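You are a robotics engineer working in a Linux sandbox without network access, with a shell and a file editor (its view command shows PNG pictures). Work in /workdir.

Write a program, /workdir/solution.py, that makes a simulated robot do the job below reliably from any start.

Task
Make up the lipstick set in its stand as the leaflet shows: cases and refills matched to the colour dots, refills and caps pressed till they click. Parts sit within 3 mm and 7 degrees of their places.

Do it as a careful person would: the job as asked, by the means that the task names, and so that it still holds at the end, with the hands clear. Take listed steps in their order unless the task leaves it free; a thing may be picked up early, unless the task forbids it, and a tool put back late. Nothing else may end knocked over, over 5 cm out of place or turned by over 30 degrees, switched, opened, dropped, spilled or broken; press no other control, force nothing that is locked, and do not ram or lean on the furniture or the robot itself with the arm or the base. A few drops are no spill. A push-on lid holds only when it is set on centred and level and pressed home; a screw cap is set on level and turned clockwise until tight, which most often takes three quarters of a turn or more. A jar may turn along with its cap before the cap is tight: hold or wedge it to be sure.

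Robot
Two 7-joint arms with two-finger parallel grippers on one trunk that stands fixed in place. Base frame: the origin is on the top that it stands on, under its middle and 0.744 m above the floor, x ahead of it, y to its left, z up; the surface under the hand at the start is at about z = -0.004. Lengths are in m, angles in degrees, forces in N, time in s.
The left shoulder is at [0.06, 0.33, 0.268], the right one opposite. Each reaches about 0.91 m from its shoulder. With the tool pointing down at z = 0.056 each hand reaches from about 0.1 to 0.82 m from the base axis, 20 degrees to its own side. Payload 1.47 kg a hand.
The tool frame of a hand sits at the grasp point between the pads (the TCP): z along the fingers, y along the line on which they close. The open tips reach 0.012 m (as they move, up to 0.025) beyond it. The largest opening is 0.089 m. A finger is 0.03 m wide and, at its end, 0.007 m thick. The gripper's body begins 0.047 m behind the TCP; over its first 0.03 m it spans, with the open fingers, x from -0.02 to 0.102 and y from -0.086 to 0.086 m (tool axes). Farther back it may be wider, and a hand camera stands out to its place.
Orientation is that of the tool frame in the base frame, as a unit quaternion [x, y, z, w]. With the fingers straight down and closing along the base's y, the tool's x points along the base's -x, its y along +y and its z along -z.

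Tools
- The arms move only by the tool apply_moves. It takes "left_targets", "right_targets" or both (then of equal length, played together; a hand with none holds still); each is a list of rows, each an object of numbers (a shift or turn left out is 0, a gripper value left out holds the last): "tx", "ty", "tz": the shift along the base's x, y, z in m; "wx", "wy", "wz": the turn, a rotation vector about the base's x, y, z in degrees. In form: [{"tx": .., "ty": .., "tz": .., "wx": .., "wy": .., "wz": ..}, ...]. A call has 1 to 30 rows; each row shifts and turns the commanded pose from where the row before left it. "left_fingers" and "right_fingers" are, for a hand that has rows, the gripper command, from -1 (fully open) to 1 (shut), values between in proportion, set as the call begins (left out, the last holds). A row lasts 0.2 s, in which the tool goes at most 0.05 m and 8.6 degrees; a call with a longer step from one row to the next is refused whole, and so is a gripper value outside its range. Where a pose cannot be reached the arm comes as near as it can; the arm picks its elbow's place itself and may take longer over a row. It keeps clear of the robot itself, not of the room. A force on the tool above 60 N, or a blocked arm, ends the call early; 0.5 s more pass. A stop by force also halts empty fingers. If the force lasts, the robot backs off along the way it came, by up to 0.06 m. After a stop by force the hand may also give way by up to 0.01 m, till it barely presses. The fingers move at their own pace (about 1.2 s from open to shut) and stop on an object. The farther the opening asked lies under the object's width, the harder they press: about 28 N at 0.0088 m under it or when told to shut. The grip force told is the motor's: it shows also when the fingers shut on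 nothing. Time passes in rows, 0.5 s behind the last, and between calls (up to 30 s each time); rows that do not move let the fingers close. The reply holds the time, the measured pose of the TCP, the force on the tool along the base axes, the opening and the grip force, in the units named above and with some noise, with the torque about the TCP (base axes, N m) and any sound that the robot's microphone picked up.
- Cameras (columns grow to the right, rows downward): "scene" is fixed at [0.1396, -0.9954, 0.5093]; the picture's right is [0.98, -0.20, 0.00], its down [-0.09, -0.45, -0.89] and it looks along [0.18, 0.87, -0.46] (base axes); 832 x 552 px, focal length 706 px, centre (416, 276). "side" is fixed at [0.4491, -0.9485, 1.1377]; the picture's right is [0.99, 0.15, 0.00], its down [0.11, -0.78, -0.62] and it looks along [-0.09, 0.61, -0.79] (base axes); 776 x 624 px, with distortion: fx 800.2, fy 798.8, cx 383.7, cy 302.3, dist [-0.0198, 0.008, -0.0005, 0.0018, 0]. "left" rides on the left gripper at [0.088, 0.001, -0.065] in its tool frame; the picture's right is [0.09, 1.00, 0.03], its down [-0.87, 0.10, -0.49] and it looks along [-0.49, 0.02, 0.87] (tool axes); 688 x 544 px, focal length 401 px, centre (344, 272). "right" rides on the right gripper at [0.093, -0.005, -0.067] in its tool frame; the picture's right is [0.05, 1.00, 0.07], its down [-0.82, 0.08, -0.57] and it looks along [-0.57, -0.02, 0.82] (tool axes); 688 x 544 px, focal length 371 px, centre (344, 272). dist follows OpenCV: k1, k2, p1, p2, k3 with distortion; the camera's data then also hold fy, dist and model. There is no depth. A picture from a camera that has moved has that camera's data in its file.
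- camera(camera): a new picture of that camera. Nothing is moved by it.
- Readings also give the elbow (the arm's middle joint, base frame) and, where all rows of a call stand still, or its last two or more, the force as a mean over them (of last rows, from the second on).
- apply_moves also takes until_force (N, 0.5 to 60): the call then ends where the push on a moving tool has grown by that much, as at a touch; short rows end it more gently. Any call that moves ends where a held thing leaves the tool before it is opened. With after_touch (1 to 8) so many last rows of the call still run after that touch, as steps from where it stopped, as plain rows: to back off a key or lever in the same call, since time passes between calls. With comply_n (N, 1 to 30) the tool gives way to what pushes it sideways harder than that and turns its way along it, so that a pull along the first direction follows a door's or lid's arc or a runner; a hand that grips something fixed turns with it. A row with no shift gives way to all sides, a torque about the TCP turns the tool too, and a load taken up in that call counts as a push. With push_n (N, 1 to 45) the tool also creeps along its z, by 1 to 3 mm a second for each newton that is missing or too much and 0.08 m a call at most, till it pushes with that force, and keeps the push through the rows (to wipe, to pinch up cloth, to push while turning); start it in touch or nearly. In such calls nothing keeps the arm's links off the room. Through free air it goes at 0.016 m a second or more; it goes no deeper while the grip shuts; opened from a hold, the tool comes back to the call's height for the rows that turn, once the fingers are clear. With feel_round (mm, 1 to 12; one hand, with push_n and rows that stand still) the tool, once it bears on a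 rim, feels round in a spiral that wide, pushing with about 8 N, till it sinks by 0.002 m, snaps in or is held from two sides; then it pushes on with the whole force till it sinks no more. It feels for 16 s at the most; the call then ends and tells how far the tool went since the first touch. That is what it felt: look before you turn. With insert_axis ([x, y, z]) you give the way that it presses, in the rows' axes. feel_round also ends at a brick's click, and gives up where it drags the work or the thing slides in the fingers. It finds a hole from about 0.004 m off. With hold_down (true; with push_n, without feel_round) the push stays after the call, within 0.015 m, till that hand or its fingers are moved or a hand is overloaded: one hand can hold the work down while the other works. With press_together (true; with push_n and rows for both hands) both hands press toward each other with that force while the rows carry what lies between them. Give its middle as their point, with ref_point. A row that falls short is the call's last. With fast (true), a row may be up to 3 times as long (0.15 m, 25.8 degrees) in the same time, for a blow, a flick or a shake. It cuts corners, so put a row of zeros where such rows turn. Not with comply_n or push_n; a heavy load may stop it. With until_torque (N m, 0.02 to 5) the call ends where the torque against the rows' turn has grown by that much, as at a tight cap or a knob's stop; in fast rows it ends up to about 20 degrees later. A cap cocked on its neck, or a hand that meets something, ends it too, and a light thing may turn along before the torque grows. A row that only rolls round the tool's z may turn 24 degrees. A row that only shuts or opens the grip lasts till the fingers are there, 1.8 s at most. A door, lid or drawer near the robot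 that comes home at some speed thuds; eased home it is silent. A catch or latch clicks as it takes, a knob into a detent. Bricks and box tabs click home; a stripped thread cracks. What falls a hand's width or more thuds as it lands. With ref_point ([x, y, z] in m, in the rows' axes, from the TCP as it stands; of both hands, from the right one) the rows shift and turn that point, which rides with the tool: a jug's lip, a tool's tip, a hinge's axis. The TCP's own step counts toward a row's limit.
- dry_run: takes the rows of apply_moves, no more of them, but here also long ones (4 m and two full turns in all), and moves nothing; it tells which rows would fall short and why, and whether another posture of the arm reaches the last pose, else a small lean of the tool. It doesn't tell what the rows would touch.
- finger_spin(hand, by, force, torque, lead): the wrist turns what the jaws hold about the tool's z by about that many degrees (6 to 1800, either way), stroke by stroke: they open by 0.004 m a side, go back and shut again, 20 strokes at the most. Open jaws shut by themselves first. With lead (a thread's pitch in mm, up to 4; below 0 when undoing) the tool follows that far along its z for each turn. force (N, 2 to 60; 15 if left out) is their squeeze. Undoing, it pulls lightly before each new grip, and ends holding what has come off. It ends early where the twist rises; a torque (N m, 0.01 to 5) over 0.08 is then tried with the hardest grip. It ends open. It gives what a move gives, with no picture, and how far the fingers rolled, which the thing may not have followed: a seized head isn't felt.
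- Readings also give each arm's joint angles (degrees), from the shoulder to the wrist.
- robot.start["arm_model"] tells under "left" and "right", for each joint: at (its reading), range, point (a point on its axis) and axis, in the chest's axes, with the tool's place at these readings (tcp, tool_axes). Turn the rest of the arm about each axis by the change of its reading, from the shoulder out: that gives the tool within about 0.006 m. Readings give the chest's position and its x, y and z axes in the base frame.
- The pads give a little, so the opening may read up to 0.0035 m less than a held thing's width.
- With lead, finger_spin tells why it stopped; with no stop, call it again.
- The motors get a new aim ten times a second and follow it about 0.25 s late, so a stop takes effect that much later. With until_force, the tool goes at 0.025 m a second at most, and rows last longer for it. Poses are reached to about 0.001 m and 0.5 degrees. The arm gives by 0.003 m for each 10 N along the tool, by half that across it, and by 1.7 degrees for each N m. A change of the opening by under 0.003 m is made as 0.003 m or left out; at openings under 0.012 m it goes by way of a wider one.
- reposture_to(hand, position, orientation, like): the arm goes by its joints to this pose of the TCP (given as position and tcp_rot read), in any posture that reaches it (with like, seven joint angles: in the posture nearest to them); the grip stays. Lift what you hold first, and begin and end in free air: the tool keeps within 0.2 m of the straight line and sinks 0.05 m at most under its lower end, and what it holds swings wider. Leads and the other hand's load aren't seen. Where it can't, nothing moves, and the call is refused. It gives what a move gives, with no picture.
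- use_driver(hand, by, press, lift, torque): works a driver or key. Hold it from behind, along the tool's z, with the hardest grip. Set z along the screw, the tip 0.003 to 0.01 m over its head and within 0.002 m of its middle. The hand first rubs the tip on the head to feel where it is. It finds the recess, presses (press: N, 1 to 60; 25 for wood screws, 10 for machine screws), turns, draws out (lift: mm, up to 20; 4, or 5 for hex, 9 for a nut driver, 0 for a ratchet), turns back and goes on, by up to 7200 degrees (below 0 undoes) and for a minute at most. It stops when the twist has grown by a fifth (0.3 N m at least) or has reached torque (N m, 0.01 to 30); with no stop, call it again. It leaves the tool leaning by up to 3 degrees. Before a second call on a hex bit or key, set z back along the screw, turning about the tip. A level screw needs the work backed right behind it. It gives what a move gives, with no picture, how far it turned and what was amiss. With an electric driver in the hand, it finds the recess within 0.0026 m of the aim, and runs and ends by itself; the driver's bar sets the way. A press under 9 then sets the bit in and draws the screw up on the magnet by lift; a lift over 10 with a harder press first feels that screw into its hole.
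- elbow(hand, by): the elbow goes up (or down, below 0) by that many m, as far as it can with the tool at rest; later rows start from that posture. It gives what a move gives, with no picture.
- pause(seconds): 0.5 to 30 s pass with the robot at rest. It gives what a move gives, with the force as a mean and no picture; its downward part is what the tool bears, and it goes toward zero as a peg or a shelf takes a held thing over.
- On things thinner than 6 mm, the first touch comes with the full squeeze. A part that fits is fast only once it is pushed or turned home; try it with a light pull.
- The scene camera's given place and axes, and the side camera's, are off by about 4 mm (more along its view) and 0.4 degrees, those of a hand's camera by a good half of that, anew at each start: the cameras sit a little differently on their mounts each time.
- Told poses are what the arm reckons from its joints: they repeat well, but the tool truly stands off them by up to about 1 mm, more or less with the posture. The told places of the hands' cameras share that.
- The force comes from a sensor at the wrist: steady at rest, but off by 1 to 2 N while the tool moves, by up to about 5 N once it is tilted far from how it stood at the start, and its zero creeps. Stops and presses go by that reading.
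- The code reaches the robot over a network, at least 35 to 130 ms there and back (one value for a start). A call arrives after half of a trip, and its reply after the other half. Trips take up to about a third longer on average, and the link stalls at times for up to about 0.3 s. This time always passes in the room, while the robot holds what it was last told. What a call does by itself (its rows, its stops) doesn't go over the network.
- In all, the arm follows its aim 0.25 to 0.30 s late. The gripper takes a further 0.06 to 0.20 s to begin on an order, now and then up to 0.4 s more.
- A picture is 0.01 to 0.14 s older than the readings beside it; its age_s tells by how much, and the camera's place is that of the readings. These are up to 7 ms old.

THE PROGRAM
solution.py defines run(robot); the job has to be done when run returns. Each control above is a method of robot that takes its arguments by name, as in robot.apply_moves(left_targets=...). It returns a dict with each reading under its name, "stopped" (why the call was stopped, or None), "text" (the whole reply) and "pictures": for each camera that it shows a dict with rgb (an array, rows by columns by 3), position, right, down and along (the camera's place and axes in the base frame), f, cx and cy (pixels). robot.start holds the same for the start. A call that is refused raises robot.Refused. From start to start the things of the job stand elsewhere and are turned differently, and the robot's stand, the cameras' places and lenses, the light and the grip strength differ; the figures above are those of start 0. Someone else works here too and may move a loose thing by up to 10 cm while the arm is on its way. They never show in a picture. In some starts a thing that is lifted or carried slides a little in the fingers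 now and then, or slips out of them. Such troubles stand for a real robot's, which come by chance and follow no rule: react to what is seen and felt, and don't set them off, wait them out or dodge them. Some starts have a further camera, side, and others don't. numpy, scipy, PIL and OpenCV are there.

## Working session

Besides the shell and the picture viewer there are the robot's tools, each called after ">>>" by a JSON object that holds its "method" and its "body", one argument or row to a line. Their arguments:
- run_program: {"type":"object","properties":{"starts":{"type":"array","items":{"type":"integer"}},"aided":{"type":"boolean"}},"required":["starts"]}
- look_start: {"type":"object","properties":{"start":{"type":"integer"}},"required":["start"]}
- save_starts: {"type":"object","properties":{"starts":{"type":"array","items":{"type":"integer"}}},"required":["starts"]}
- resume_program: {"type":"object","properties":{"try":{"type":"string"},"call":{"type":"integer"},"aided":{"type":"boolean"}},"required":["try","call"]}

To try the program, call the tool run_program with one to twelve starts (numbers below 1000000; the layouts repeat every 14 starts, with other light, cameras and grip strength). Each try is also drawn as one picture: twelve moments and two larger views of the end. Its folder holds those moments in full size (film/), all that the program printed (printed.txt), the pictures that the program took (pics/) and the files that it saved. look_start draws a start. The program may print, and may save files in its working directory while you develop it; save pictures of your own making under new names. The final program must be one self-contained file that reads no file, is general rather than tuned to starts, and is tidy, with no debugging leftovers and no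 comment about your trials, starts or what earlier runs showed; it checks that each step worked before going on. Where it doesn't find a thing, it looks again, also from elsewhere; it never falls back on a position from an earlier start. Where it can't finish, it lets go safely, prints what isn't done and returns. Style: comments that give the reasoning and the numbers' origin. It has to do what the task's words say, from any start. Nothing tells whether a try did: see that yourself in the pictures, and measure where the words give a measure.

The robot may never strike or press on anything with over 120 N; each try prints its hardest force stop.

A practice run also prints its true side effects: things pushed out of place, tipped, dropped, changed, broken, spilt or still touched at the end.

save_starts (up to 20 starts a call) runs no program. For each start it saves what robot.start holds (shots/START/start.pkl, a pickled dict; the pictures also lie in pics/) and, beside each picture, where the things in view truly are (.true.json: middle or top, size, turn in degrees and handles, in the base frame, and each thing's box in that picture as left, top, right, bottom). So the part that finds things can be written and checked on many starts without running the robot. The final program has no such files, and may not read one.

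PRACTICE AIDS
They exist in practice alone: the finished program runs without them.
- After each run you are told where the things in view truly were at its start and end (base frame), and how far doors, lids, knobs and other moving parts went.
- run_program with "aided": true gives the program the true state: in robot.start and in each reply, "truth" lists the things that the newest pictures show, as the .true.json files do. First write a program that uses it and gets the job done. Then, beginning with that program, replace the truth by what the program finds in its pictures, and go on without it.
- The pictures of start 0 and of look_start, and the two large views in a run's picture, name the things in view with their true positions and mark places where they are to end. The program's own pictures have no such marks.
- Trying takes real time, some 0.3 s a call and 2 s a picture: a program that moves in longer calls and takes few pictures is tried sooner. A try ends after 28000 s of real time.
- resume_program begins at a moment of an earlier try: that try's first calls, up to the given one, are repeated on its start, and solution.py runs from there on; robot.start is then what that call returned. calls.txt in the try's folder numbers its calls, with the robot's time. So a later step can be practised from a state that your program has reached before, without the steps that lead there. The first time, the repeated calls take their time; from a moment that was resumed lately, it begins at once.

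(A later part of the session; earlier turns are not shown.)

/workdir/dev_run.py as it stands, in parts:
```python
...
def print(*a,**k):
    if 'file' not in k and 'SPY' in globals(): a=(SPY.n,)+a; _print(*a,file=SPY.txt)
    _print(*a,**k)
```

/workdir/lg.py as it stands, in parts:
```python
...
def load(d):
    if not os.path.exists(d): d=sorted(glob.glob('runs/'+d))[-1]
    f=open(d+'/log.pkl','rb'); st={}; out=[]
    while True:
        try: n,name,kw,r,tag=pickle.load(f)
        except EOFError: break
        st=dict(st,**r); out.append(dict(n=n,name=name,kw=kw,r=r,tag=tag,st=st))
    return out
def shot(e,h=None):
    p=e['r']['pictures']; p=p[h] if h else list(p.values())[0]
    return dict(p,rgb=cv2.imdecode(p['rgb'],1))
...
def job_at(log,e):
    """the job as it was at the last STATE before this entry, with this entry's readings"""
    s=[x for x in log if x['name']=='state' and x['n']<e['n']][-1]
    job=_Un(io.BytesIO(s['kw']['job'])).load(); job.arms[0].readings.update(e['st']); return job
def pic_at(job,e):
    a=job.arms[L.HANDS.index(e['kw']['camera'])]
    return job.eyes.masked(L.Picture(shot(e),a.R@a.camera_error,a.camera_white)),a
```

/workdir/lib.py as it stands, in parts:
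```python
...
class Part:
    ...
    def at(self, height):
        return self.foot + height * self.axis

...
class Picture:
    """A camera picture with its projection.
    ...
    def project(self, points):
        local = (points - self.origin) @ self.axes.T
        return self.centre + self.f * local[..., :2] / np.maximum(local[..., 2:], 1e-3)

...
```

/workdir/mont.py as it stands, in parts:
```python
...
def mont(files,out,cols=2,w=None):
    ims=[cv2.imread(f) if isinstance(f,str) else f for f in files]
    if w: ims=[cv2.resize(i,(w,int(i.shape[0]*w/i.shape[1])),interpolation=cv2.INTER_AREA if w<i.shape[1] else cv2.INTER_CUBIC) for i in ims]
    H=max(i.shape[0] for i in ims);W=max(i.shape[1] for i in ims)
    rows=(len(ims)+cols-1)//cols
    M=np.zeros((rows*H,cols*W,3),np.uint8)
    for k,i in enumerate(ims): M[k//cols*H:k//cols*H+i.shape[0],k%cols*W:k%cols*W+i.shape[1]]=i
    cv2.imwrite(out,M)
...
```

```bash
cd /workdir && ./sl 036_start6 373 470 200; cat mont.py; cat t_home.py
```

```text
373 repos r -> [333. -51. 153.8] F [-0.5, -0.3, 0.1] w 0.0221 
375 repos l -> [362.9 50.3 196.2] F [0.7, 0.0, 1.0] w 0.0379 
376 camera left insert
377 camera right insert
 held cap 2 change [-0.9 -0.3 1.3] -0.2 err(tool) [-0.7 0.7 1.1] -0.3
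378 r [-40.3 -4.2 0.1] -> [292.8 -55.1 153.6] F [-0.5, -0.5, 0.2] w 0.0221 
379 r [ -0.1 0.1 -48.8] for=5 -> [292.4 -54.8 104.7] F [-0.5, -0.3, 0.3] w 0.0221 
380 r [ 0.3 -0.2 -19.9] for=4 -> [292.5 -55.2 85.5] F [-0.6, -0.4, 0.3] w 0.0221 
381 r [ 0. 0. -19.7] for=4 -> [293.2 -55.1 76.6] F [-0.5, -0.1, 0.7] w 0.0221 ['stop']
382 r [ 0. 0. 77.] -> [292.3 -55.3 153.5] F [-0.7, -0.1, 0.1] w 0.0221 
383 r [41. 4.2 0.3] -> [334.2 -50.9 153.5] F [-0.6, -0.3, 0.1] w 0.0221 
384 r [ -0.5 -0.1 -27. ] for=5 -> [332.8 -50.3 127.1] F [-0.7, -0.1, 0.1] w 0.0221 
385 r [ 0.5 -0.8 -20.6] for=4 -> [333.4 -51.3 106.4] F [-0.4, -0.1, 0.3] w 0.0221 
386 r [ 0. 0. -25.6] for=4 -> [334.4 -51. 90. ] F [-0.7, -0.2, 1.2] w 0.0221 ['stop']
[386-386] sink True dz 0.2 0s
387 r [0. 0. 4.] for=4 -> [333.6 -52.2 93.3] F [-0.7, -0.3, 0.1] w 0.0221 
388 r [-0. 0. 9.5] -> [334.2 -51.3 103.5] F [-0.4, -0.2, 0.1] w 0.0221 
389 camera right draw_off
[387-389] draw_off right True 0s
390 r [ 0. 0. 50.] -> [333.3 -51.8 153.9] F [-0.2, 0.1, 0.3] w 0.0221 
[373-390] insert right None 1s
391 repos r -> [313.4 -89.9 155.3] F [-0.6, -0.2, 0.3] w 0.0221 
393 repos l -> [342.9 10.5 196.1] F [0.9, -0.1, 1.1] w 0.0379 
394 camera left insert
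395 camera right insert
 held cap 2 change [0.3 0.1 0.2] 0.4 err(tool) [-0.1 0.4 0.7] -0.2
396 r [-40.3 -4.1 -0. ] -> [272.5 -94.5 155.1] F [-0.3, 0.1, 0.0] w 0.0221 
397 r [ 0.5 0.6 -49.7] for=5 -> [273. -93.4 105.1] F [-0.5, -0.2, 0.4] w 0.0221 
398 r [ 0.2 -0.3 -19.7] for=4 -> [272.6 -93.2 85.8] F [-0.9, 0.2, 0.5] w 0.0221 
399 r [ 0. 0. -19.4] for=4 -> [273.4 -92.4 76.6] F [-1.0, -0.2, 0.8] w 0.0221 ['stop']
400 r [ 0. 0. 78.5] -> [272.6 -92.9 155.7] F [-0.2, -0.1, 0.1] w 0.0221 
401 r [41.2 3.1 -0.5] -> [314.6 -90. 154.1] F [-0.5, -0.2, 0.4] w 0.0221 
402 r [ -0.5 0.1 -27.6] for=5 -> [313.9 -90.3 126.5] F [-0.9, -0.1, 0.5] w 0.0221 
403 r [ -0.1 0.5 -20. ] for=4 -> [313.8 -89.8 106.4] F [-0.6, 0.0, 0.3] w 0.0221 
404 r [ 0. 0. -25.6] for=4 -> [313.8 -89.3 101.3] F [-0.4, -0.3, 0.2] w 0.0221 ['stop']
405 r rou=4 n=9 -> [314.6 -88.5 90.2] F [-0.9, -0.4, 1.7] w 0.0221 ['the right tool went since the first touch: [0.0002, 0.0004, -0.0006]', 'heard: snap', 'stopped in row 3 (right hand): it sank and b
406 r [ 0. 0. -9.4] for=4 -> [314.6 -88.5 90.2] F [-1.1, -0.5, 1.2] w 0.0221 ['stop']
[404-406] sink True dz 0.4 0s
407 r fin=0.28 -> [314.6 -88.5 90.1] F [-0.6, -0.1, 0.5] w 0.0319 
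408 r [ 0. 0. 64.] -> [314.1 -88.8 154.8] F [-0.5, -0.1, 0.4] w 0.0319 
[391-408] insert right None 1s
409 r fin=0.15 -> [314.2 -88.8 154.4] F [-0.4, -0.3, 0.3] w 0.0379 
410 repos l -> [424.2 60.3 207.1] F [0.4, -0.1, 1.1] w 0.0379 
411 repos r -> [122.2 -13.4 89.9] F [-0.7, -0.1, 0.6] w 0.0379 
413 camera right take
414 repos r -> [120.9 71.9 156. ] F [-0.7, -0.1, 0.5] w 0.0379 
415 repos r -> [120.9 -14.7 163.8] F [-0.3, -0.2, 0.2] w 0.0379 
416 camera right take
417 repos r -> [265.4 -40.5 143.2] F [0.2, -0.1, 0.3] w 0.0379 
418 repos r -> [122.1 -13.2 89.6] F [-0.7, 0.0, 0.6] w 0.0379 
420 r [-0.6 1.6 0.2] -> [121.8 -12. 89.5] F [-0.7, -0.1, 0.6] w 0.0379 
421 r [-22.3 -3.5 -38.7] for=5 -> [ 99.2 -15.5 51.2] F [-0.6, -0.1, 0.8] w 0.0379 
422 r [ -9.7 -1.6 -17.7] for=4 -> [ 89.7 -17.2 34.1] F [-0.3, 0.1, 0.8] w 0.0379 
423 r fin=1 -> [ 89.9 -17.1 33.9] F [-0.7, 0.0, 0.7] w 0.0 
424 r fin=0.15 -> [ 89.8 -17.2 33.9] F [-0.6, -0.1, 0.8] w 0.0379 
425 r [31.7 5.4 55.7] -> [121.6 -11.6 89.5] F [-1.0, 0.3, 0.6] w 0.0379 
[409-425] take cap [ 0.0909 -0.0169 0.0099] EXC 3s
425 Setback: the fingers missed the cap.
426 repos r -> [187.1 -58.9 149.2] F [-0.4, -0.2, 0.5] w 0.0379 
427 repos r -> [206.6 182.1 94. ] F [-0.4, -0.3, 0.6] w 0.0379 
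429 camera right take
430 r [-0. 1. -0.1] -> [206.6 182.1 94. ] F [-0.3, -0.2, 0.4] w 0.0379 
431 r [ -0. 0.7 -45.1] for=5 -> [206.5 183.7 48.7] F [-0.8, -0.1, 0.1] w 0.0379 
432 r [ 0.1 -0.6 -19.8] for=4 -> [206.4 182.8 28.9] F [-0.5, 0.0, 0.5] w 0.0379 
433 r fin=1 -> [206.6 182.7 28.8] F [-0.4, -0.2, 0.6] w 0.0221 
434 r [ 0. 0. 65.2] -> [206.7 182.8 95.1] F [-0.5, 0.0, 0.1] w 0.0221 
[426-434] take cap [0.2067 0.1601 0.0099] right 1s
435 repos r -> [ 96.8 100.9 203.4] F [-0.6, 0.4, 0.2] w 0.0221 
436 repos r -> [304.9 -32.4 143.2] F [0.9, 0.2, 0.2] w 0.0221 
437 repos l -> [553.4 235.7 285.3] F [0.7, -0.6, 1.2] w 0.0379 
438 repos l -> [539.9 219.8 372.7] F [0.2, -0.6, 1.5] w 0.0379 
439 repos l -> [277.8 40.4 194.2] F [0.4, -0.3, 1.2] w 0.0379 
441 camera left hand_over
442 camera right hand_over
 held cap 2 change [0.2 0.2 0.1] 0.0 err(tool) [ 0.6 -1.1 0.8] -0.1
443 l [-0.4 0.7 0. ] -> [277.9 42.1 194.1] F [0.5, 0.1, 1.2] w 0.0379 
444 l [ 5.2 -15.4 -15.7] for=5 -> [283.2 25.8 178.3] F [0.5, -0.1, 1.3] w 0.0379 
445 l [ 4.4 -12.8 -13.8] for=4 -> [287. 13.6 164.7] F [0.5, -0.3, 1.2] w 0.0379 
446 l fin=1 -> [287. 13.5 164.5] F [-0.5, -0.8, 1.3] w 0.0221 
447 r fin=0.15 -> [305.1 -31.7 143.8] F [0.5, -0.2, 0.1] w 0.0379 
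448 l [-10.2 28. 29.7] -> [277. 41.8 194.5] F [0.4, -0.2, 1.0] w 0.0221 
[435-448] hand_over right True 1s
449 repos r -> [ 464.4 -148.1 233.4] F [1.5, -0.3, -0.1] w 0.0379 
450 REFUSED reposture_to left [-14. -11. 48. 145. -48. 1. -48.] it found no way there; nothing moved
450 repos l -> [394.8 16.5 209.6] F [0.3, 0.0, 1.0] w 0.0221 
451 REFUSED reposture_to left [-14. -11. 48. 145. -48. 1. -48.] it found no way there; nothing moved
451 repos l -> [435.9 13.8 214.4] F [0.3, -0.1, 1.1] w 0.0221 
452 repos l -> [458.8 15.3 208.3] F [0.5, -0.2, 1.1] w 0.0221 
453 repos l -> [352.8 -12.7 152.1] F [0.7, -0.2, 0.6] w 0.0221 
455 repos r -> [ 395.7 -105.7 186.7] F [0.1, 0.1, 0.0] w 0.0379 
456 camera right insert
457 camera left insert
 held cap 2 change [-0.6 0.2 -0.4] -1.8 err(tool) [-0. 1.2 0.2] -1.7
458 l [-39.2 -3.3 0. ] -> [314.1 -15.5 151.8] F [0.7, -0.2, 0.6] w 0.0221 
459 l [ -0.2 -0.2 -49.6] for=5 -> [314.2 -15.6 101.7] F [0.8, -0.2, 0.6] w 0.0221 
460 l [ -0.4 -0.2 -19.5] for=4 -> [313.9 -15.4 82. ] F [0.7, -0.1, 0.9] w 0.0221 
461 l [ 0. 0. -18.8] for=4 -> [313.4 -16. 74.2] F [1.1, -0.2, 1.0] w 0.0221 ['stop']
462 l [ 0. 0. 77.6] -> [313.4 -15.4 151.4] F [0.8, -0.2, 0.3] w 0.0221 
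463 l [40.9 3.8 0.7] -> [354.8 -12.1 151.9] F [0.8, -0.3, 0.4] w 0.0221 
464 l [ -0.3 0.3 -27.8] for=5 -> [354.2 -12.3 125. ] F [0.7, 0.2, 0.6] w 0.0221 
465 l [ 0.1 0.7 -20.9] for=4 -> [354.4 -10.9 103.6] F [0.7, -0.2, 0.5] w 0.0221 
466 l [ 0. 0. -25.2] for=4 -> [354.7 -10.6 79.6] F [0.5, -0.2, 0.6] w 0.0221 
[466-466] sink False dz -7.8 0s
467 l [ 0. 0. 72.3] -> [354.2 -11.2 151.4] F [0.8, 0.2, 0.6] w 0.0221 
[449-467] insert left EXC 1s
467 Setback: the cap does not go into its place.
468 repos r -> [ 431.3 -156.6 179.8] F [-0.2, -0.1, -0.2] w 0.0379 
469 repos l -> [354.2 -11.5 151.5] F [0.8, 0.0, 0.3] w 0.0221 
import cv2,numpy as np,sys
def mont(files,out,cols=2,w=None):
    ims=[cv2.imread(f) if isinstance(f,str) else f for f in files]
    if w: ims=[cv2.resize(i,(w,int(i.shape[0]*w/i.shape[1])),interpolation=cv2.INTER_AREA if w<i.shape[1] else cv2.INTER_CUBIC) for i in ims]
    H=max(i.shape[0] for i in ims);W=max(i.shape[1] for i in ims)
    rows=(len(ims)+cols-1)//cols
    M=np.zeros((rows*H,cols*W,3),np.uint8)
    for k,i in enumerate(ims): M[k//cols*H:k//cols*H+i.shape[0],k%cols*W:k%cols*W+i.shape[1]]=i
    cv2.imwrite(out,M)
if __name__=='__main__':
    mont(sys.argv[4:],sys.argv[1],int(sys.argv[2]),int(sys.argv[3]) or None)
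from lg import *
from mont import mont
ims=[]
for run in sys.argv[1:]:
    log=load(run)
    for e in log:
        if e['name']=='camera' and e['tag']=='draw_off':
            job=job_at(log,e); pic,a=pic_at(job,e); st=job.eyes.stand_in(pic)
            k=int(np.argmin([L.length((st.over_socket(i)-a.p)[:2]) for i in range(4)]))
            case=st.home(L.CASE,k); A=lambda t:(round(np.degrees(np.arctan2(t[1],t[0]))),round(float(L.length(t)),2))
            T=[t for t in e['r'].get('truth',[]) if 'case' in t['name'] and L.length((t['centre']-case.foot)[:2])<.01]
            print(run,e['n'],k,'dot',A(job.room.colours[k]),'body',A(L.side_tints(pic,case,.019,.023).mean(0)),'neck',A(L.side_tints(pic,case,.030,.0335).mean(0)),[round((t['centre'][2]-case.middle[2])*1000) for t in T])
            im=shot(e)['rgb'][...,::-1].copy(); c=pic.project(case.at(.03)).astype(int)
            im=cv2.resize(im[c[1]-50:c[1]+50,c[0]-50:c[0]+50],None,fx=3,fy=3)
            _, side, front = L.facing_frame(pic, case.foot, case.axis)
            for h in(.019,.023,.030,.0335): cv2.circle(im,tuple(((pic.project(case.at(h*case.scale)+front*case.width/2)-c+50.5)*3).astype(int).tolist()),2,(0,255,0),-1)
            ims.append(im)
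mont(ims,'o.png',4)
```

```bash
cd /workdir && cat > tr.py <<'E'
# truth changes over a run
from lg import *
log=load(sys.argv[1]); a,b=int(sys.argv[2]),int(sys.argv[3]); pat=sys.argv[4] if len(sys.argv)>4 else ''
import re
seen=[]
for e in log:
    T=e['r'].get('truth') if e['r'].get('pictures') else None
    if not T: continue
    new=[t for t in T if re.search(pat,t['name']) and all(t['name']!=o['name'] or np.linalg.norm(np.subtract(t['centre'],o['centre']))>.002 for o in seen)]
    seen+=new
    if a<=e['n']<=b and new: print(e['n'],'; '.join(f"{t['name'].replace('lipstick ','')} {(np.array(t['centre'])*1000).round().astype(int)} t{t.get('tilt')}" for t in new))
E
python tr.py 036_start6 300 470
```

```text
310 clear cap [294   4 147] t45
324 clear cap [355 -13 128] t1
342 case [352 -12  30] t0; case [333 -52  30] t0; refill [352 -12  54] t0; refill [333 -52  54] t0; refill [313 -91  54] t0; clear cap [352 -12  61] t0; refill [ 294 -130   54] t0
371 case [352 -13  35] t0; refill [352 -13  60] t0; clear cap [352 -12  76] t1
376 case [390  85  10] t90; refill [413  75  10] t90; clear cap [332 -51 125] t0
389 clear cap [333 -52  75] t0
394 clear cap [313 -90 126] t0
413 clear cap [314 -90  62] t0
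429 clear cap [ 45 -93  10] t90
441 clear cap [293  -5 147] t45
456 clear cap [352 -13 126] t0
```

```bash
cd /workdir && python t_home.py 036_start6 036_start8 036_start12 036_start13 035_start0 035_start2 035_start4 036_start10 036_start7 2>&1 | tail -50
```

```text
036_start6 371 0 dot (9, 1.34) body (4, 0.79) neck (41, 0.62) [6]
036_start6 389 1 dot (55, 1.27) body (28, 0.69) neck (60, 0.78) [1]
036_start8 406 0 dot (-4, 1.05) body (20, 0.65) neck (63, 0.78) [2]
036_start8 424 1 dot (41, 0.67) body (34, 0.67) neck (61, 0.69) [2]
036_start8 502 0 dot (-4, 1.05) body (17, 0.66) neck (64, 0.75) [3]
036_start8 587 0 dot (-4, 1.05) body (26, 0.66) neck (68, 0.94) [1]
036_start12 513 1 dot (44, 1.0) body (32, 0.38) neck (62, 0.56) [2]
036_start12 598 1 dot (44, 1.0) body (35, 0.64) neck (64, 0.74) [1]
036_start13 444 1 dot (27, 0.62) body (35, 0.73) neck (62, 0.72) [1]
035_start2 400 0 dot (-13, 1.09) body (13, 0.74) neck (66, 0.75) [-1]
035_start2 487 0 dot (-13, 1.09) body (9, 0.6) neck (67, 0.67) [0]
035_start4 395 0 dot (-3, 1.15) body (7, 0.68) neck (58, 0.63) [2]
035_start4 413 1 dot (46, 0.91) body (28, 0.59) neck (58, 0.61) [2]
035_start4 553 1 dot (46, 0.91) body (19, 0.57) neck (55, 0.61) [1]
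035_start4 556 1 dot (46, 0.91) body (18, 0.56) neck (55, 0.59) [1]
Traceback (most recent call last):
  File "/workdir/t_home.py", line 8, in <module>
    job=job_at(log,e); pic,a=pic_at(job,e); st=job.eyes.stand_in(pic)
  File "/workdir/lg.py", line 33, in job_at
    job=_Un(io.BytesIO(s['kw']['job'])).load(); job.arms[0].readings.update(e['st']); return job
AttributeError: 'Job' object has no attribute 'g'
```

```bash
cd /workdir && python t_home.py 036_start6 036_start8 036_start12 2>&1 | tail -1
```

```text
036_start12 598 1 dot (44, 1.0) body (35, 0.64) neck (64, 0.74) [1]
```

View /workdir/o.png

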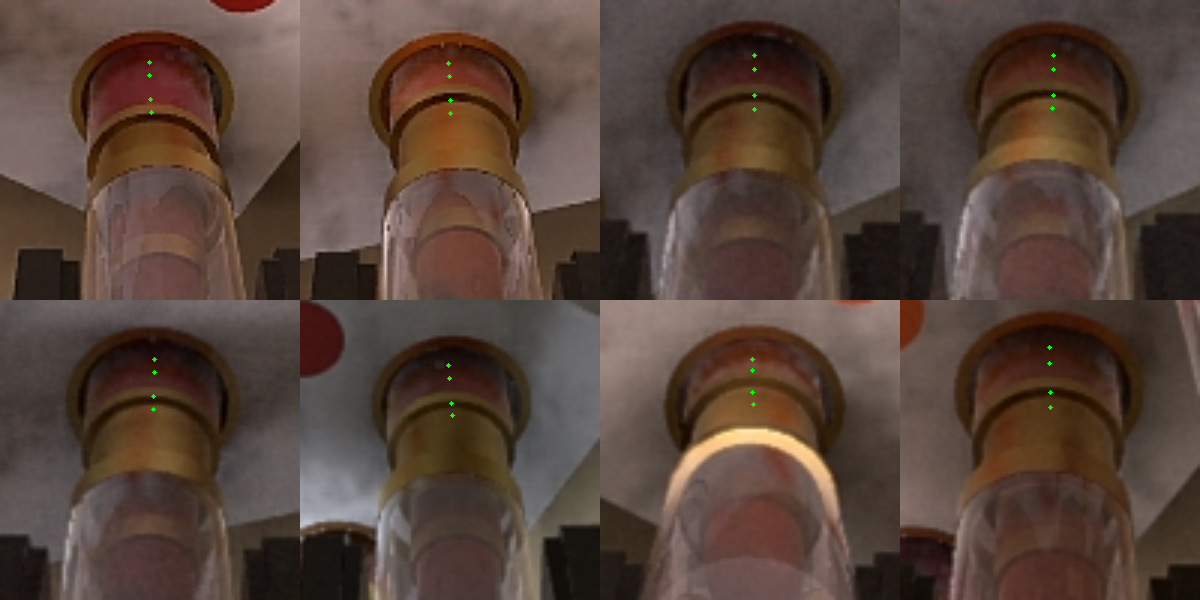

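```bash
cd /workdir && cat > vp.py <<'E'
# view pictures of a run with the known loose parts (green) and the truth (red)
from lg import *
from mont import mont
log=load(sys.argv[1]); ims=[]
for n in map(int,sys.argv[3:]):
    e=[e for e in log if e['n']==n and e['name']=='camera'][0]
    pic=L.Picture(shot(e)); im=shot(e)['rgb'][...,::-1].copy()
    try:
        job=job_at(log,e); pic,a=pic_at(job,e)
        for p in job.room.loose:
            a,b=pic.project(np.array([p.foot,p.at(p.height)])).clip(-9999,9999).astype(int); cv2.line(im,tuple(a.tolist()),tuple(b.tolist()),(0,255,0),1)
    except IndexError: pass
    for t in e['r'].get('truth') or []:
        cv2.circle(im,tuple(pic.project(np.array(t['centre'])).clip(-9999,9999).astype(int).tolist()),2,(0,0,255),-1)
    cv2.putText(im,f"{n} {e['kw']['camera']}",(8,24),0,.7,(0,255,255),2); ims.append(im)
c=int(sys.argv[2]); mont(ims,'o.png',c,min(688,1400//c))
E
python vp.py 036_start6 2 413 416; grep -h "sink True" runs/03[456]_*/log.txt | wc -l; ./st 035_start0 035_start2 035_start4 036_start8 036_start12 036_start13 036_start10 036_start7| sed -E 's/\|cas[^|]*//g; s/\|ref[^|]*//g'
```

```text
138
035_start0: |cap 1.6 sn18 |cap 1.7 sn22 |cap 1.6* sn23 |cap 2.1 sn24 |bru 0.9 !647 !651
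035_start2: |cap 0.5 draw 1.7* sn24 |cap -0.3* draw 1.7 sn27 |cap 1.8 sn21 |cap 1.7 sn21 |bru 0.0
035_start4: |cap 0.5 draw 0.0 draw 1.8 sn20 |cap 1.4 sn33 |cap 0.4 draw8 !582 draw retr 1.6 sn39 |cap put_ |cap 1.6 sn38 |bru 1.0 !740 !742
036_start8: |cap 0.3 draw 0.3 draw 1.7 sn42 |cap 0.2 draw 1.7 sn39 |cap 0.2* draw 1.7 sn35 |cap 2.0* sn37 |bru 1.0
036_start12: |cap 1.5 sn37 |cap !467 !493 -1.2* draw 1.7* sn25 |cap 0.3* draw 1.8 sn41 |cap !658 !690 1.6* sn38 |bru -0.5
036_start13: |cap 1.4 sn10 |cap 0.5 draw sn1 0.9* |cap 2.0* sn20 |cap 1.4 sn10 |bru -0.1
036_start10: 
036_start7: !32 
```

View /workdir/o.png

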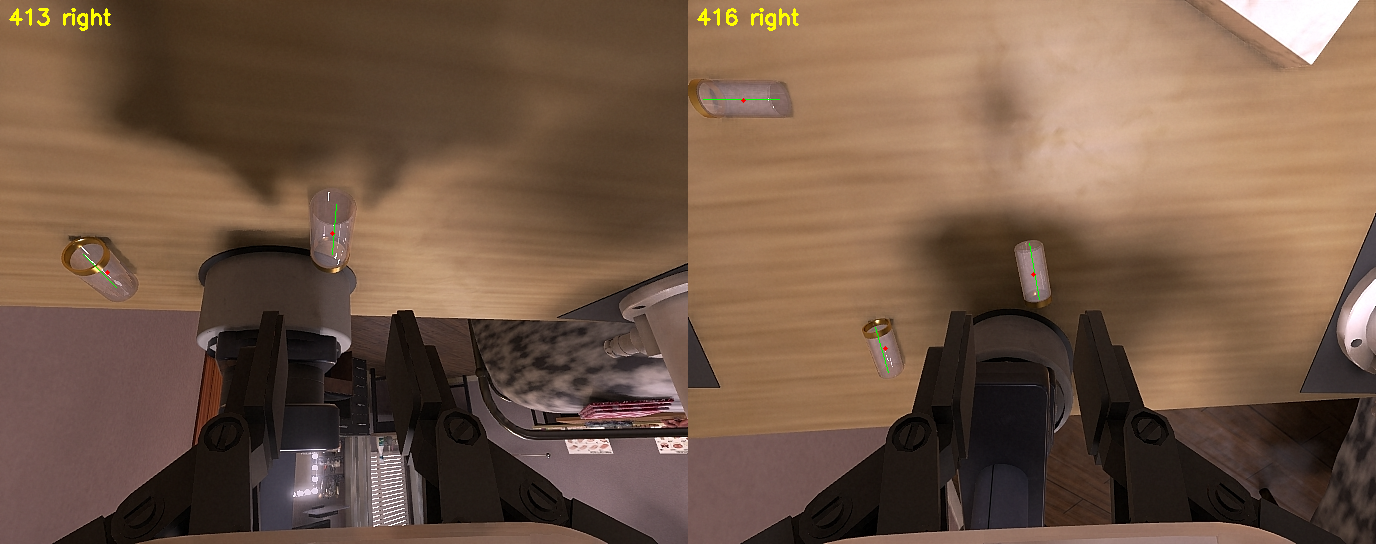

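```bash
cd /workdir && ./ov 036_start7 200 | head -40; python tr.py 036_start7 0 999 'refill|stand|holder|brush'; grep -n camera runs/036_start7/log.txt | awk '{printf "%s ", $1}' | sed -E 's/[0-9]+://g' | cut -c1-600
```

```text
[1-32] find_blocks ? 101s
32 Setback: the stand is nowhere to be seen.
[33-56] find_blocks [ 0.2846 -0.1684 -0.005 ] -75.9 0.994 [[1.16, -0.15], [0.59, 0.4], [0.53, -0.27], [0.52, -0.76]] 6s
[57-61] gather case [[0.123, -0.112, 0.37, -0.22], [0.162, 0.027, 0.84, 0.04], [0.101, 0.168, 0.57, -0.12], [0.29, 0.152, 0.69, 0.31]] 5s
[62-97] gather refill [[0.377, -0.33, 0.43, -0.62], [0.471, -0.398, 0.44, -0.21], [0.175, -0.279, 0.58, 0.44]] 56s
[98-108] take case [ 0.1232 -0.1126 0.015 ] EXC 2s
108 Setback: the fingers missed the case.
[109-116] take case [0.1636 0.028 0.015 ] left 2s
[126-126] sink True dz 0.3 0s
[129-140] take case [0.291 0.1511 0.015 ] right 3s
[150-150] sink True dz -0.1 0s
[153-162] take case [0.1033 0.1684 0.015 ] right 3s
[171-171] sink True dz 0.2 0s
[174-180] take case [ 0.1373 -0.1386 0.015 ] EXC 2s
180 Setback: the case is gone from its place.
[181-183] gather case [[0.171, -0.163, 0.37, -0.22]] 2s
[184-191] take case [ 0.1716 -0.1631 0.015 ] left 2s
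[202-202] sink True dz 0.1 0s
[205-238] gather refill [[0.377, -0.33, 0.42, -0.61], [0.176, -0.279, 0.59, 0.47], [0.47, -0.399, 0.45, -0.19]] 80s
[239-247] take refill [ 0.1751 -0.2783 0.0014] left 3s
[248-253] put_down left None 0s
[254-290] gather refill [[0.199, -0.005, 0.58, 0.48], [0.471, -0.399, 0.44, -0.19], [0.375, -0.331, 0.43, -0.62]] 97s
[291-299] take refill [ 0.1995 -0.0023 0.0014] left 1s
325 r for=4 F [-0.6, 2.0, -1.7] w 0.0122 ['head pan, tilt: [-19.8, 65.5]', 'heard: snap', 'stop']
[325-325] sink True dz 2.0 0s
[350-357] find_blocks [ 0.2863 -0.169 -0.005 ] -75.9 0.994 [[1.16, -0.15], [0.59, 0.4], [0.53, -0.27], [0.52, -0.76]] 1s
[328-357] gather ? 34s
357 Setback: the holder has been moved.
[382-395] find_blocks [ 0.2863 -0.169 -0.005 ] -75.9 0.994 [[1.16, -0.15], [0.59, 0.4], [0.53, -0.27], [0.52, -0.76]] 3s
[358-395] gather ? 35s
395 Setback: the holder has been moved.
[396-428] gather refill [[0.377, -0.329, 0.45, -0.63], [0.47, -0.398, 0.45, -0.2]] 84s
[429-440] take refill [ 0.3758 -0.3285 0.0014] right 2s
[441-449] put_down right None 0s
[450-484] gather refill [[0.471, -0.398, 0.46, -0.2], [0.194, -0.001, 0.44, -0.61]] 79s
[485-492] take refill [ 0.1951 -0.0017 0.0014] left 1s
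[518-518] sink True dz 4.6 0s
529 r F [0.3, 1.3, 8.9] w 0.0122 ['head pan, tilt: [-19.8, 65.5]', 'heard: snap']
[533-571] gather refill [[0.471, -0.398, 0.46, -0.2]] 69s
[572-582] take refill [ 0.4703 -0.3981 0.0014] right 1s
0 lip brush [ 296 -494   47] t0; refill [ 126 -260    3] t90; refill [ 175 -279    3] t90; refill [ 471 -398    3] t90; refill [ 377 -330    3] t90; refill holder [ 304 -411    4] t0; stand [ 285 -167    9] t0
256 refill [199  -2   3] t90
307 refill [295   6 147] t45
320 refill [ 284 -126  112] t0
330 refill [ 283 -127   50] t0
453 refill [195   0   3] t90
502 refill [360   6 146] t45
513 refill [ 305 -209  112] t0
523 refill [ 304 -210   51] t0
591 refill [295  -6 146] t45
607 refill [ 295 -168  113] t0
618 refill [ 294 -169   51] t0
629 stand [ 286 -169    9] t0
2 4 6 9 14 18 22 28 32 37 40 43 47 49 53 56 59 61 63 65 67 70 74 79 82 86 89 91 95 97 102 111 121 122 135 145 146 157 166 167 180 183 186 197 198 209 211 215 220 224 226 229 232 234 236 238 242 256 258 260 262 264 268 273 280 283 286 290 294 307 308 320 321 330 332 334 336 340 344 346 349 352 354 357 360 362 364 366 370 375 377 381 384 386 389 391 393 395 397 399 401 403 407 411 414 419 424 428 435 453 455 458 460 462 464 466 470 475 477 480 484 487 502 503 513 514 523 535 537 539 542 545 550 555 559 563 565 571 577 591 592 607 608 618 629 632 635 637 640 643 645 648 650 652 654 656 658 660 66
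```

```bash
cd /workdir && python vp.py 036_start7 3 2 4 6 9 14 18 22 28 32
```

```text
(no output)
```

View /workdir/o.png

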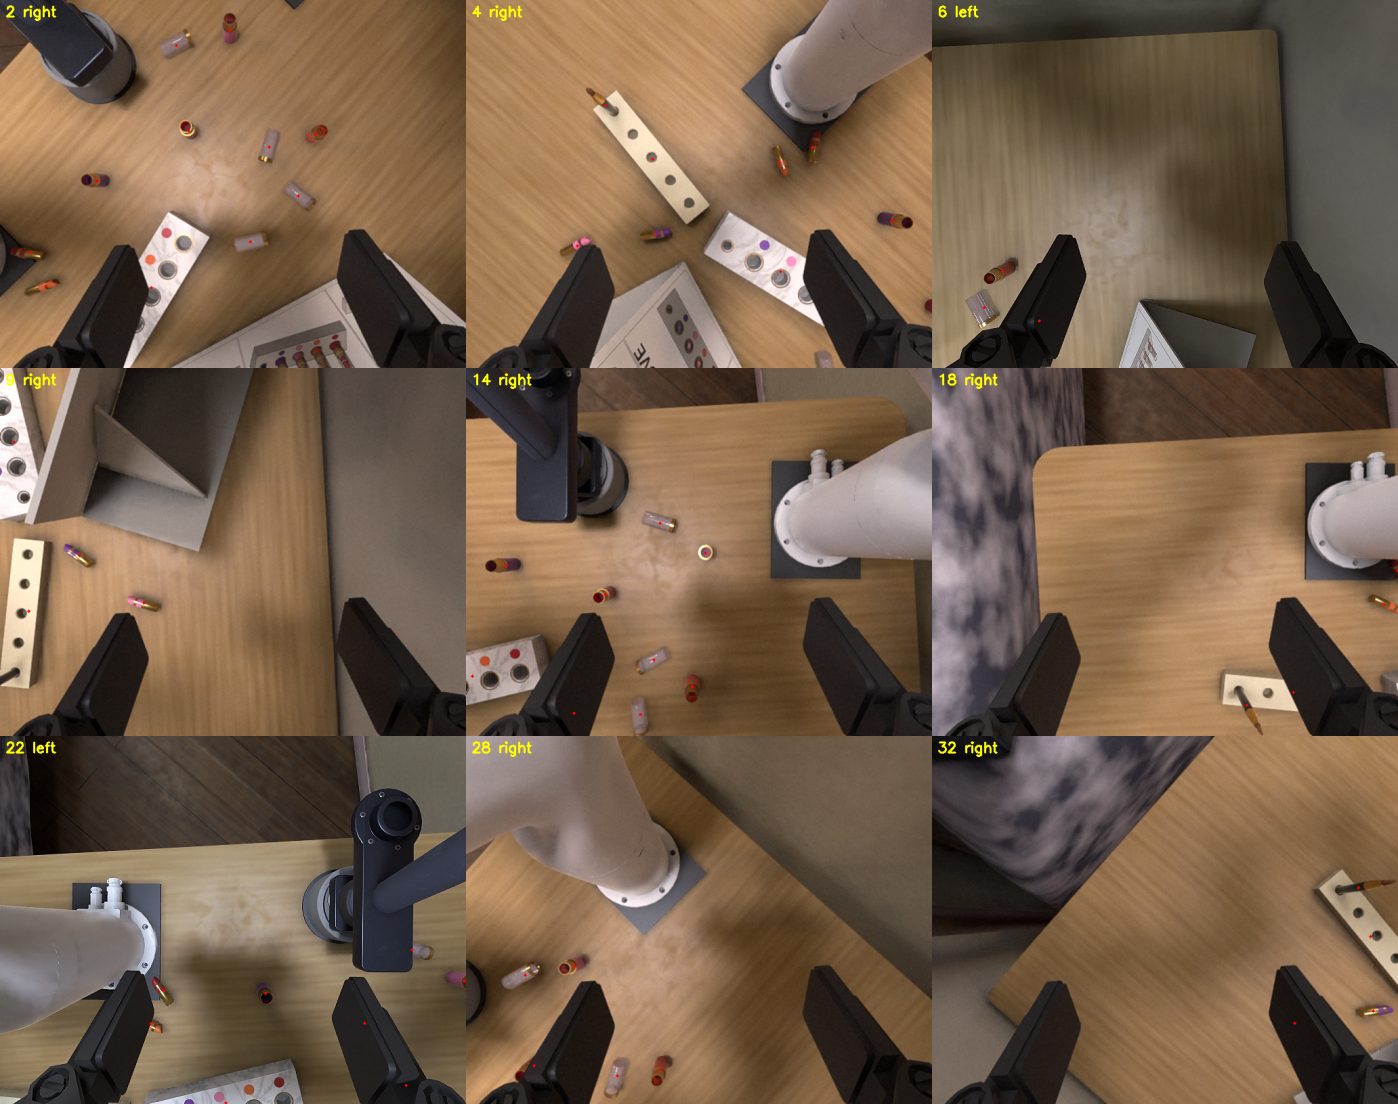

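```bash
cd /workdir && cat > vz.py <<'E'
# zoom on a point in all pictures of a run that show it: vz.py run x y max [run x y max ...]
from lg import *
from mont import mont
ims=[]; A=sys.argv[1:]
for run,x,y,m in zip(A[::4],A[1::4],A[2::4],A[3::4]):
    log=load(run); P=np.array([float(x),float(y),.003]); c=[]
    for e in log:
        if e['name']!='camera': continue
        if not any(np.linalg.norm((t['centre']-P)[:2])<.02 for t in e['r'].get('truth') or []): continue
        pic=L.Picture(shot(e)); u=pic.project(P); d=np.linalg.norm(pic.origin-P)
        if 50<u[0]<640 and 50<u[1]<400: c.append((d,e,u))
    for d,e,u in sorted(c,key=lambda c:c[0])[:int(m)]:
        r=int(.06*390/d); im=cv2.getRectSubPix(shot(e)['rgb'][...,::-1].copy(),(2*r,2*r),tuple(u.tolist()))
        im=cv2.resize(im,(280,280),interpolation=cv2.INTER_CUBIC); cv2.putText(im,f"{run[-2:]}:{e['n']}",(4,18),0,.6,(0,255,255),2); ims.append(im)
mont(ims,'o.png',4)
E
python vz.py 036_start7 .126 -.26 4 036_start10 .116 -.258 4 036_start9 .056 .254 4; ./ov 036_start9 220 | head -30; python tr.py 036_start9 0 999 'case|pillow'
```

```text
[1-16] find_blocks [ 0.1561 0.121 -0.0021] -39.7 1.040 [[1.22, -0.13], [0.54, 0.56], [0.52, -0.26], [0.57, -0.79]] 4s
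[17-49] gather case [[0.015, 0.517, 0.73, 0.14], [0.121, 0.613, 0.59, 0.42], [0.142, 0.485, 0.45, -0.49]] 56s
[50-59] gather brush [[0.119, -0.09, 0.0, 0.0]] 5s
[60-98] gather case [[0.017, 0.516, 0.74, 0.13], [0.143, 0.485, 0.45, -0.49], [0.122, 0.613, 0.59, 0.41]] 56s
[99-110] take case [0.1417 0.486 0.0188] left 1s
[124-124] sink True dz -0.2 0s
[127-143] gather case [[0.016, 0.516, 0.73, 0.14], [0.121, 0.613, 0.59, 0.41], [0.057, 0.253, 0.49, -0.17]] 19s
[144-160] take case [0.057 0.2533 0.0188] EXC 12s
160 Setback: the case is gone from its place.
[161-182] gather case [[0.016, 0.517, 0.95, 0.04], [0.121, 0.613, 0.63, 0.44], [0.055, 0.252, 0.49, -0.15]] 39s
[183-199] take case [0.0545 0.2523 0.0188] EXC 10s
199 Setback: the case is gone from its place.
[200-244] gather case [[0.122, 0.612, 0.63, 0.44], [0.017, 0.516, 0.95, 0.04]] 74s
[245-254] take case [0.0175 0.5167 0.0188] left 2s
[266-266] sink True dz -0.4 0s
[269-301] gather case [[0.123, 0.613, 0.65, 0.49]] 81s
[302-310] take case [0.1222 0.6123 0.0188] left 1s
[324-324] sink True dz -0.3 0s
[327-372] gather case [] 74s
372 Setback: no case is to be seen.
[373-402] gather case [] 47s
402 Setback: no case is to be seen.
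[403-434] gather case [] 56s
434 Setback: no case is to be seen.
[435-473] gather case [] 53s
473 Setback: no case is to be seen.
[474-526] gather case [] 42s
526 Setback: no case is to be seen.
0 case [ 17 516  21] t0; case [122 611  21] t0; case [ 56 254  21] t0; case [142 485  21] t0
119 case [195  95  95] t2
129 case [198  96  30] t0
261 case [ 93 180  96] t0
276 case [ 95 184  30] t0
319 case [129 154  95] t0
331 case [129 155  30] t0
```

View /workdir/o.png

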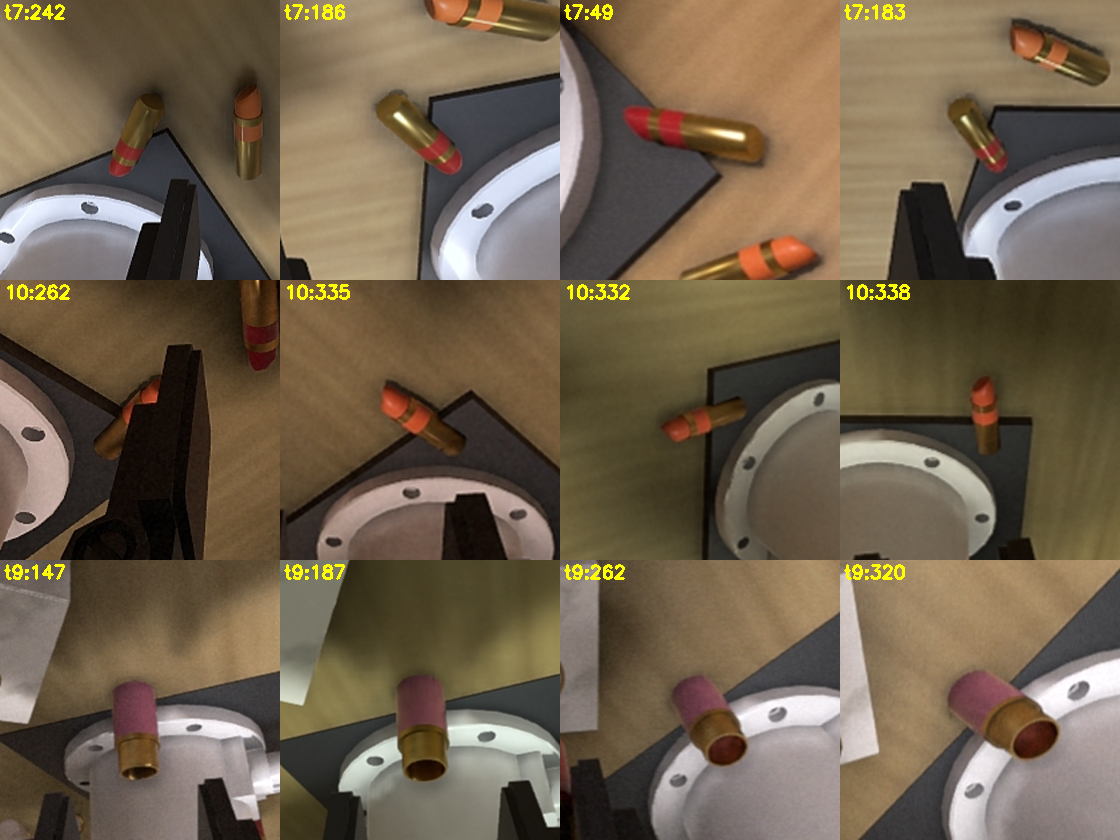

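```bash
cd /workdir && ./sl 036_start9 72 86 260; grep -E " rp " runs/036_start9/printed.txt | head -20; ./sl 036_start12 655 668 300;  grep -E " rp " runs/036_start12/printed.txt | head; python mont.py o.png 2 700 shots/9/pics/*scene.png shots/12/pics/*scene.png; ls shots/9/pics shots/23/pics shots/37/pics shots/51/pics shots/65/pics shots/79/pics | grep -c side.png
```

```text
72 repos l -> [475.6 579.1 242.9] F [0.2, 0.1, 0.3] w 0.0888 ['head pan, tilt: [23.4, 67.5]']
73 camera left gather
74 repos r -> [ 438. -386.3 242.8] F [0.2, 0.3, -0.2] w 0.0888 ['head pan, tilt: [23.4, 67.5]']
75 camera right gather
76 76 rp right [-37. 1. -20. 108. 20. 44. -74.] [ 16. -13. -0. 18. 7. 5. -9.] stopped (right hand): the force on the tool passed its limit at 106 N (the readings are from after the stop); the commanded pose is now the measured one
76 repos r -> [ 467.6 -600.3 297.7] F [0.2, 0.4, -0.4] w 0.0888 ['head pan, tilt: [23.4, 67.5]', 'stopped (right hand): the force on the tool passed its limit at 106 N (the readings are from after the stop); the commanded pose is now the measured one']
77 77 rp right [-71. 17. -2. 106. 60. 34. -90.] [ 44. -25. -16. 17. -29. 13. 6.] stopped (right hand): the arm was blocked (hand on something outside); the commanded pose is now the measured one
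77 repos r -> [ 470.4 -640.4 300.3] F [0.3, -0.1, -0.2] w 0.0888 ['the right wrist leant on something, up to 25 N', 'head pan, tilt: [23.4, 67.5]', 'stopped (right hand): the arm was blocked (hand on something outside); the commanded pose is now the measured o
78 78 rp right [-69. 15. -21. 115. 40. 55. -85.] [ 40. -21. 2. 7. -9. -8. 2.] stopped (right hand): the arm was blocked; the commanded pose is now the measured one
78 repos r -> [ 454. -667.6 289.1] F [0.3, 0.2, -0.4] w 0.0888 ['the right wrist leant on something, up to 37 N', 'head pan, tilt: [23.4, 67.5]', 'stopped (right hand): the arm was blocked; the commanded pose is now the measured one']
79 79 rp right [-75. 18. -22. 109. 48. 55. -99.] [ 41. -19. -4. 10. -14. -7. 13.] stopped (right hand): the force on the tool passed its limit at 88 N (the readings are from after the stop); the commanded pose is now the measured one
79 repos r -> [ 392.5 -748. 265.4] F [0.0, 0.5, -0.7] w 0.0888 ['the right wrist leant on something, up to 17 N', 'head pan, tilt: [23.4, 67.5]', 'stopped (right hand): the force on the tool passed its limit at 88 N (the readings are from after the stop); the 
80 80 rp right [-67. 24. -20. 96. 21. 60. -91.] [ 32. -22. -8. 20. 12. -11. 5.] stopped (right hand): the force on the tool passed its limit at 60 N (the readings are from after the stop); the commanded pose is now the measured one
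80 repos r -> [ 373.2 -771.9 258.1] F [0.3, 0.1, -0.3] w 0.0888 ['head pan, tilt: [23.4, 67.5]', 'stopped (right hand): the force on the tool passed its limit at 60 N (the readings are from after the stop); the commanded pose is now the measured one']
81 81 rp right [-71. 27. -25. 93. 30. 68. -95.] [ 22. -16. 1. 15. -4. -15. 5.] stopped (right hand): the force on the tool passed its limit at 103 N (the readings are from after the stop); the commanded pose is now the measured one
81 repos r -> [ 281.7 -854.6 238. ] F [7.7, 5.3, 1.6] w 0.0885 ['the right wrist leant on something, up to 7 N', 'head pan, tilt: [23.4, 67.5]', 'stopped (right hand): the force on the tool passed its limit at 103 N (the readings are from after the stop); the 
82 82 rp right [-92. 45. 7. 59. 37. 31. -82.] [ 40. -33. -27. 47. -13. 11. -2.] stopped (right hand): the force on the tool passed its limit at 111 N (the readings are from after the stop); the commanded pose is now the measured one
82 repos r -> [ 298.3 -893.6 257.5] F [5.2, 1.8, 0.2] w 0.0888 ['head pan, tilt: [23.4, 67.5]', 'stopped (right hand): the force on the tool passed its limit at 111 N (the readings are from after the stop); the commanded pose is now the measured one']
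83 repos r -> [ 430.9 -462.4 220.9] F [0.1, -0.3, -0.2] w 0.0888 ['head pan, tilt: [23.4, 67.5]']
84 repos r -> [ 196.2 -232.5 219.8] F [0.3, -0.3, -0.6] w 0.0888 ['head pan, tilt: [23.4, 67.5]']
85 camera right gather
86 repos l -> [447.6 475.2 368.9] F [0.4, -0.1, 0.2] w 0.0888 ['head pan, tilt: [23.4, 67.5]']
76 76 rp right [-37.   1. -20. 108.  20.  44. -74.] [ 16. -13.  -0.  18.   7.   5.  -9.] stopped (right hand): the force on the tool passed its limit at 106 N (the readings are from after the stop); the commanded pose is now the measured one
77 77 rp right [-71.  17.  -2. 106.  60.  34. -90.] [ 44. -25. -16.  17. -29.  13.   6.] stopped (right hand): the arm was blocked (hand on something outside); the commanded pose is now the measured one
78 78 rp right [-69.  15. -21. 115.  40.  55. -85.] [ 40. -21.   2.   7.  -9.  -8.   2.] stopped (right hand): the arm was blocked; the commanded pose is now the measured one
79 79 rp right [-75.  18. -22. 109.  48.  55. -99.] [ 41. -19.  -4.  10. -14.  -7.  13.] stopped (right hand): the force on the tool passed its limit at 88 N (the readings are from after the stop); the commanded pose is now the measured one
80 80 rp right [-67.  24. -20.  96.  21.  60. -91.] [ 32. -22.  -8.  20.  12. -11.   5.] stopped (right hand): the force on the tool passed its limit at 60 N (the readings are from after the stop); the commanded pose is now the measured one
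81 81 rp right [-71.  27. -25.  93.  30.  68. -95.] [ 22. -16.   1.  15.  -4. -15.   5.] stopped (right hand): the force on the tool passed its limit at 103 N (the readings are from after the stop); the commanded pose is now the measured one
82 82 rp right [-92.  45.   7.  59.  37.  31. -82.] [ 40. -33. -27.  47. -13.  11.  -2.] stopped (right hand): the force on the tool passed its limit at 111 N (the readings are from after the stop); the commanded pose is now the measured one
655 camera left hand_over
656 camera right hand_over
 held cap 2 change [-0. 0. -4.1] -28.6 err(tool) [-3. -0.4 8.4] -30.0
657 l [ -7.8 19.9 -40. ] -> [320.4 53.9 203.6] F [0.2, 0.3, 0.0] w 0.0381 ['the left forearm leant on something, up to 738 N', 'stopped in row 3 (left hand): the arm was blocked (forearm on something outside); the commanded pose is now the measured one']
658 l [-26.2 -23.2 -42.4] for=5 -> [329.2 56.1 204.3] F [0.0, 0.6, -0.2] w 0.0381 ['the left forearm leant on something, up to 225 N', 'stopped in row 2 (left hand): the arm was blocked (forearm on something outside); the commanded pose is now the measured one']
[649-658] hand_over right EXC 1s
658 Setback: the hands touched as one was to pass a part to the other.
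659 repos l -> [414. 84.2 322.8] F [0.5, 0.7, -0.7] w 0.0381 ['the left forearm leant on something, up to 7 N']
660 repos l -> [149. -52.6 392.8] F [0.7, 3.6, -0.9] w 0.0381 
661 repos r -> [364.3 48.9 138.4] F [0.4, -0.7, -0.2] w 0.0224 
662 662 rp left [ 19. 7. -46. 167. -111. -90. -32.] [ 67. -51. -23. -15. -11. 51. -45.] stopped (left hand): the arm was blocked (forearm on something outside); the commanded pose is now the measured one
662 repos l -> [246. 52.1 338.7] F [1.1, 2.6, -0.3] w 0.0381 ['the left forearm leant on something, up to 193 N', 'stopped (left hand): the arm was blocked (forearm on something outside); the commanded pose is now the measured one']
663 repos l -> [147.2 84.5 205.6] F [1.0, 3.6, -1.0] w 0.0381 ['the left forearm leant on something, up to 51 N']
664 repos l -> [437.6 258.9 277.9] F [0.4, 0.4, -0.2] w 0.0381 
665 repos l -> [331. 139.1 169. ] F [0.6, 1.4, -0.2] w 0.0381 
667 camera left hand_over
668 camera right hand_over
 held cap 2 change [ 0.2 -0.3 -0.4] 1.2 err(tool) [-2.2 -0. 7.6] -28.8
71 71 rp left [  46.    2.   -3.   99.  -24.   41. -135.] [-22.   0.  22.   0.  -1.   0.   0.] None
662 662 rp left [  19.    7.  -46.  167. -111.  -90.  -32.] [ 67. -51. -23. -15. -11.  51. -45.] stopped (left hand): the arm was blocked (forearm on something outside); the commanded pose is now the measured one
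6
```

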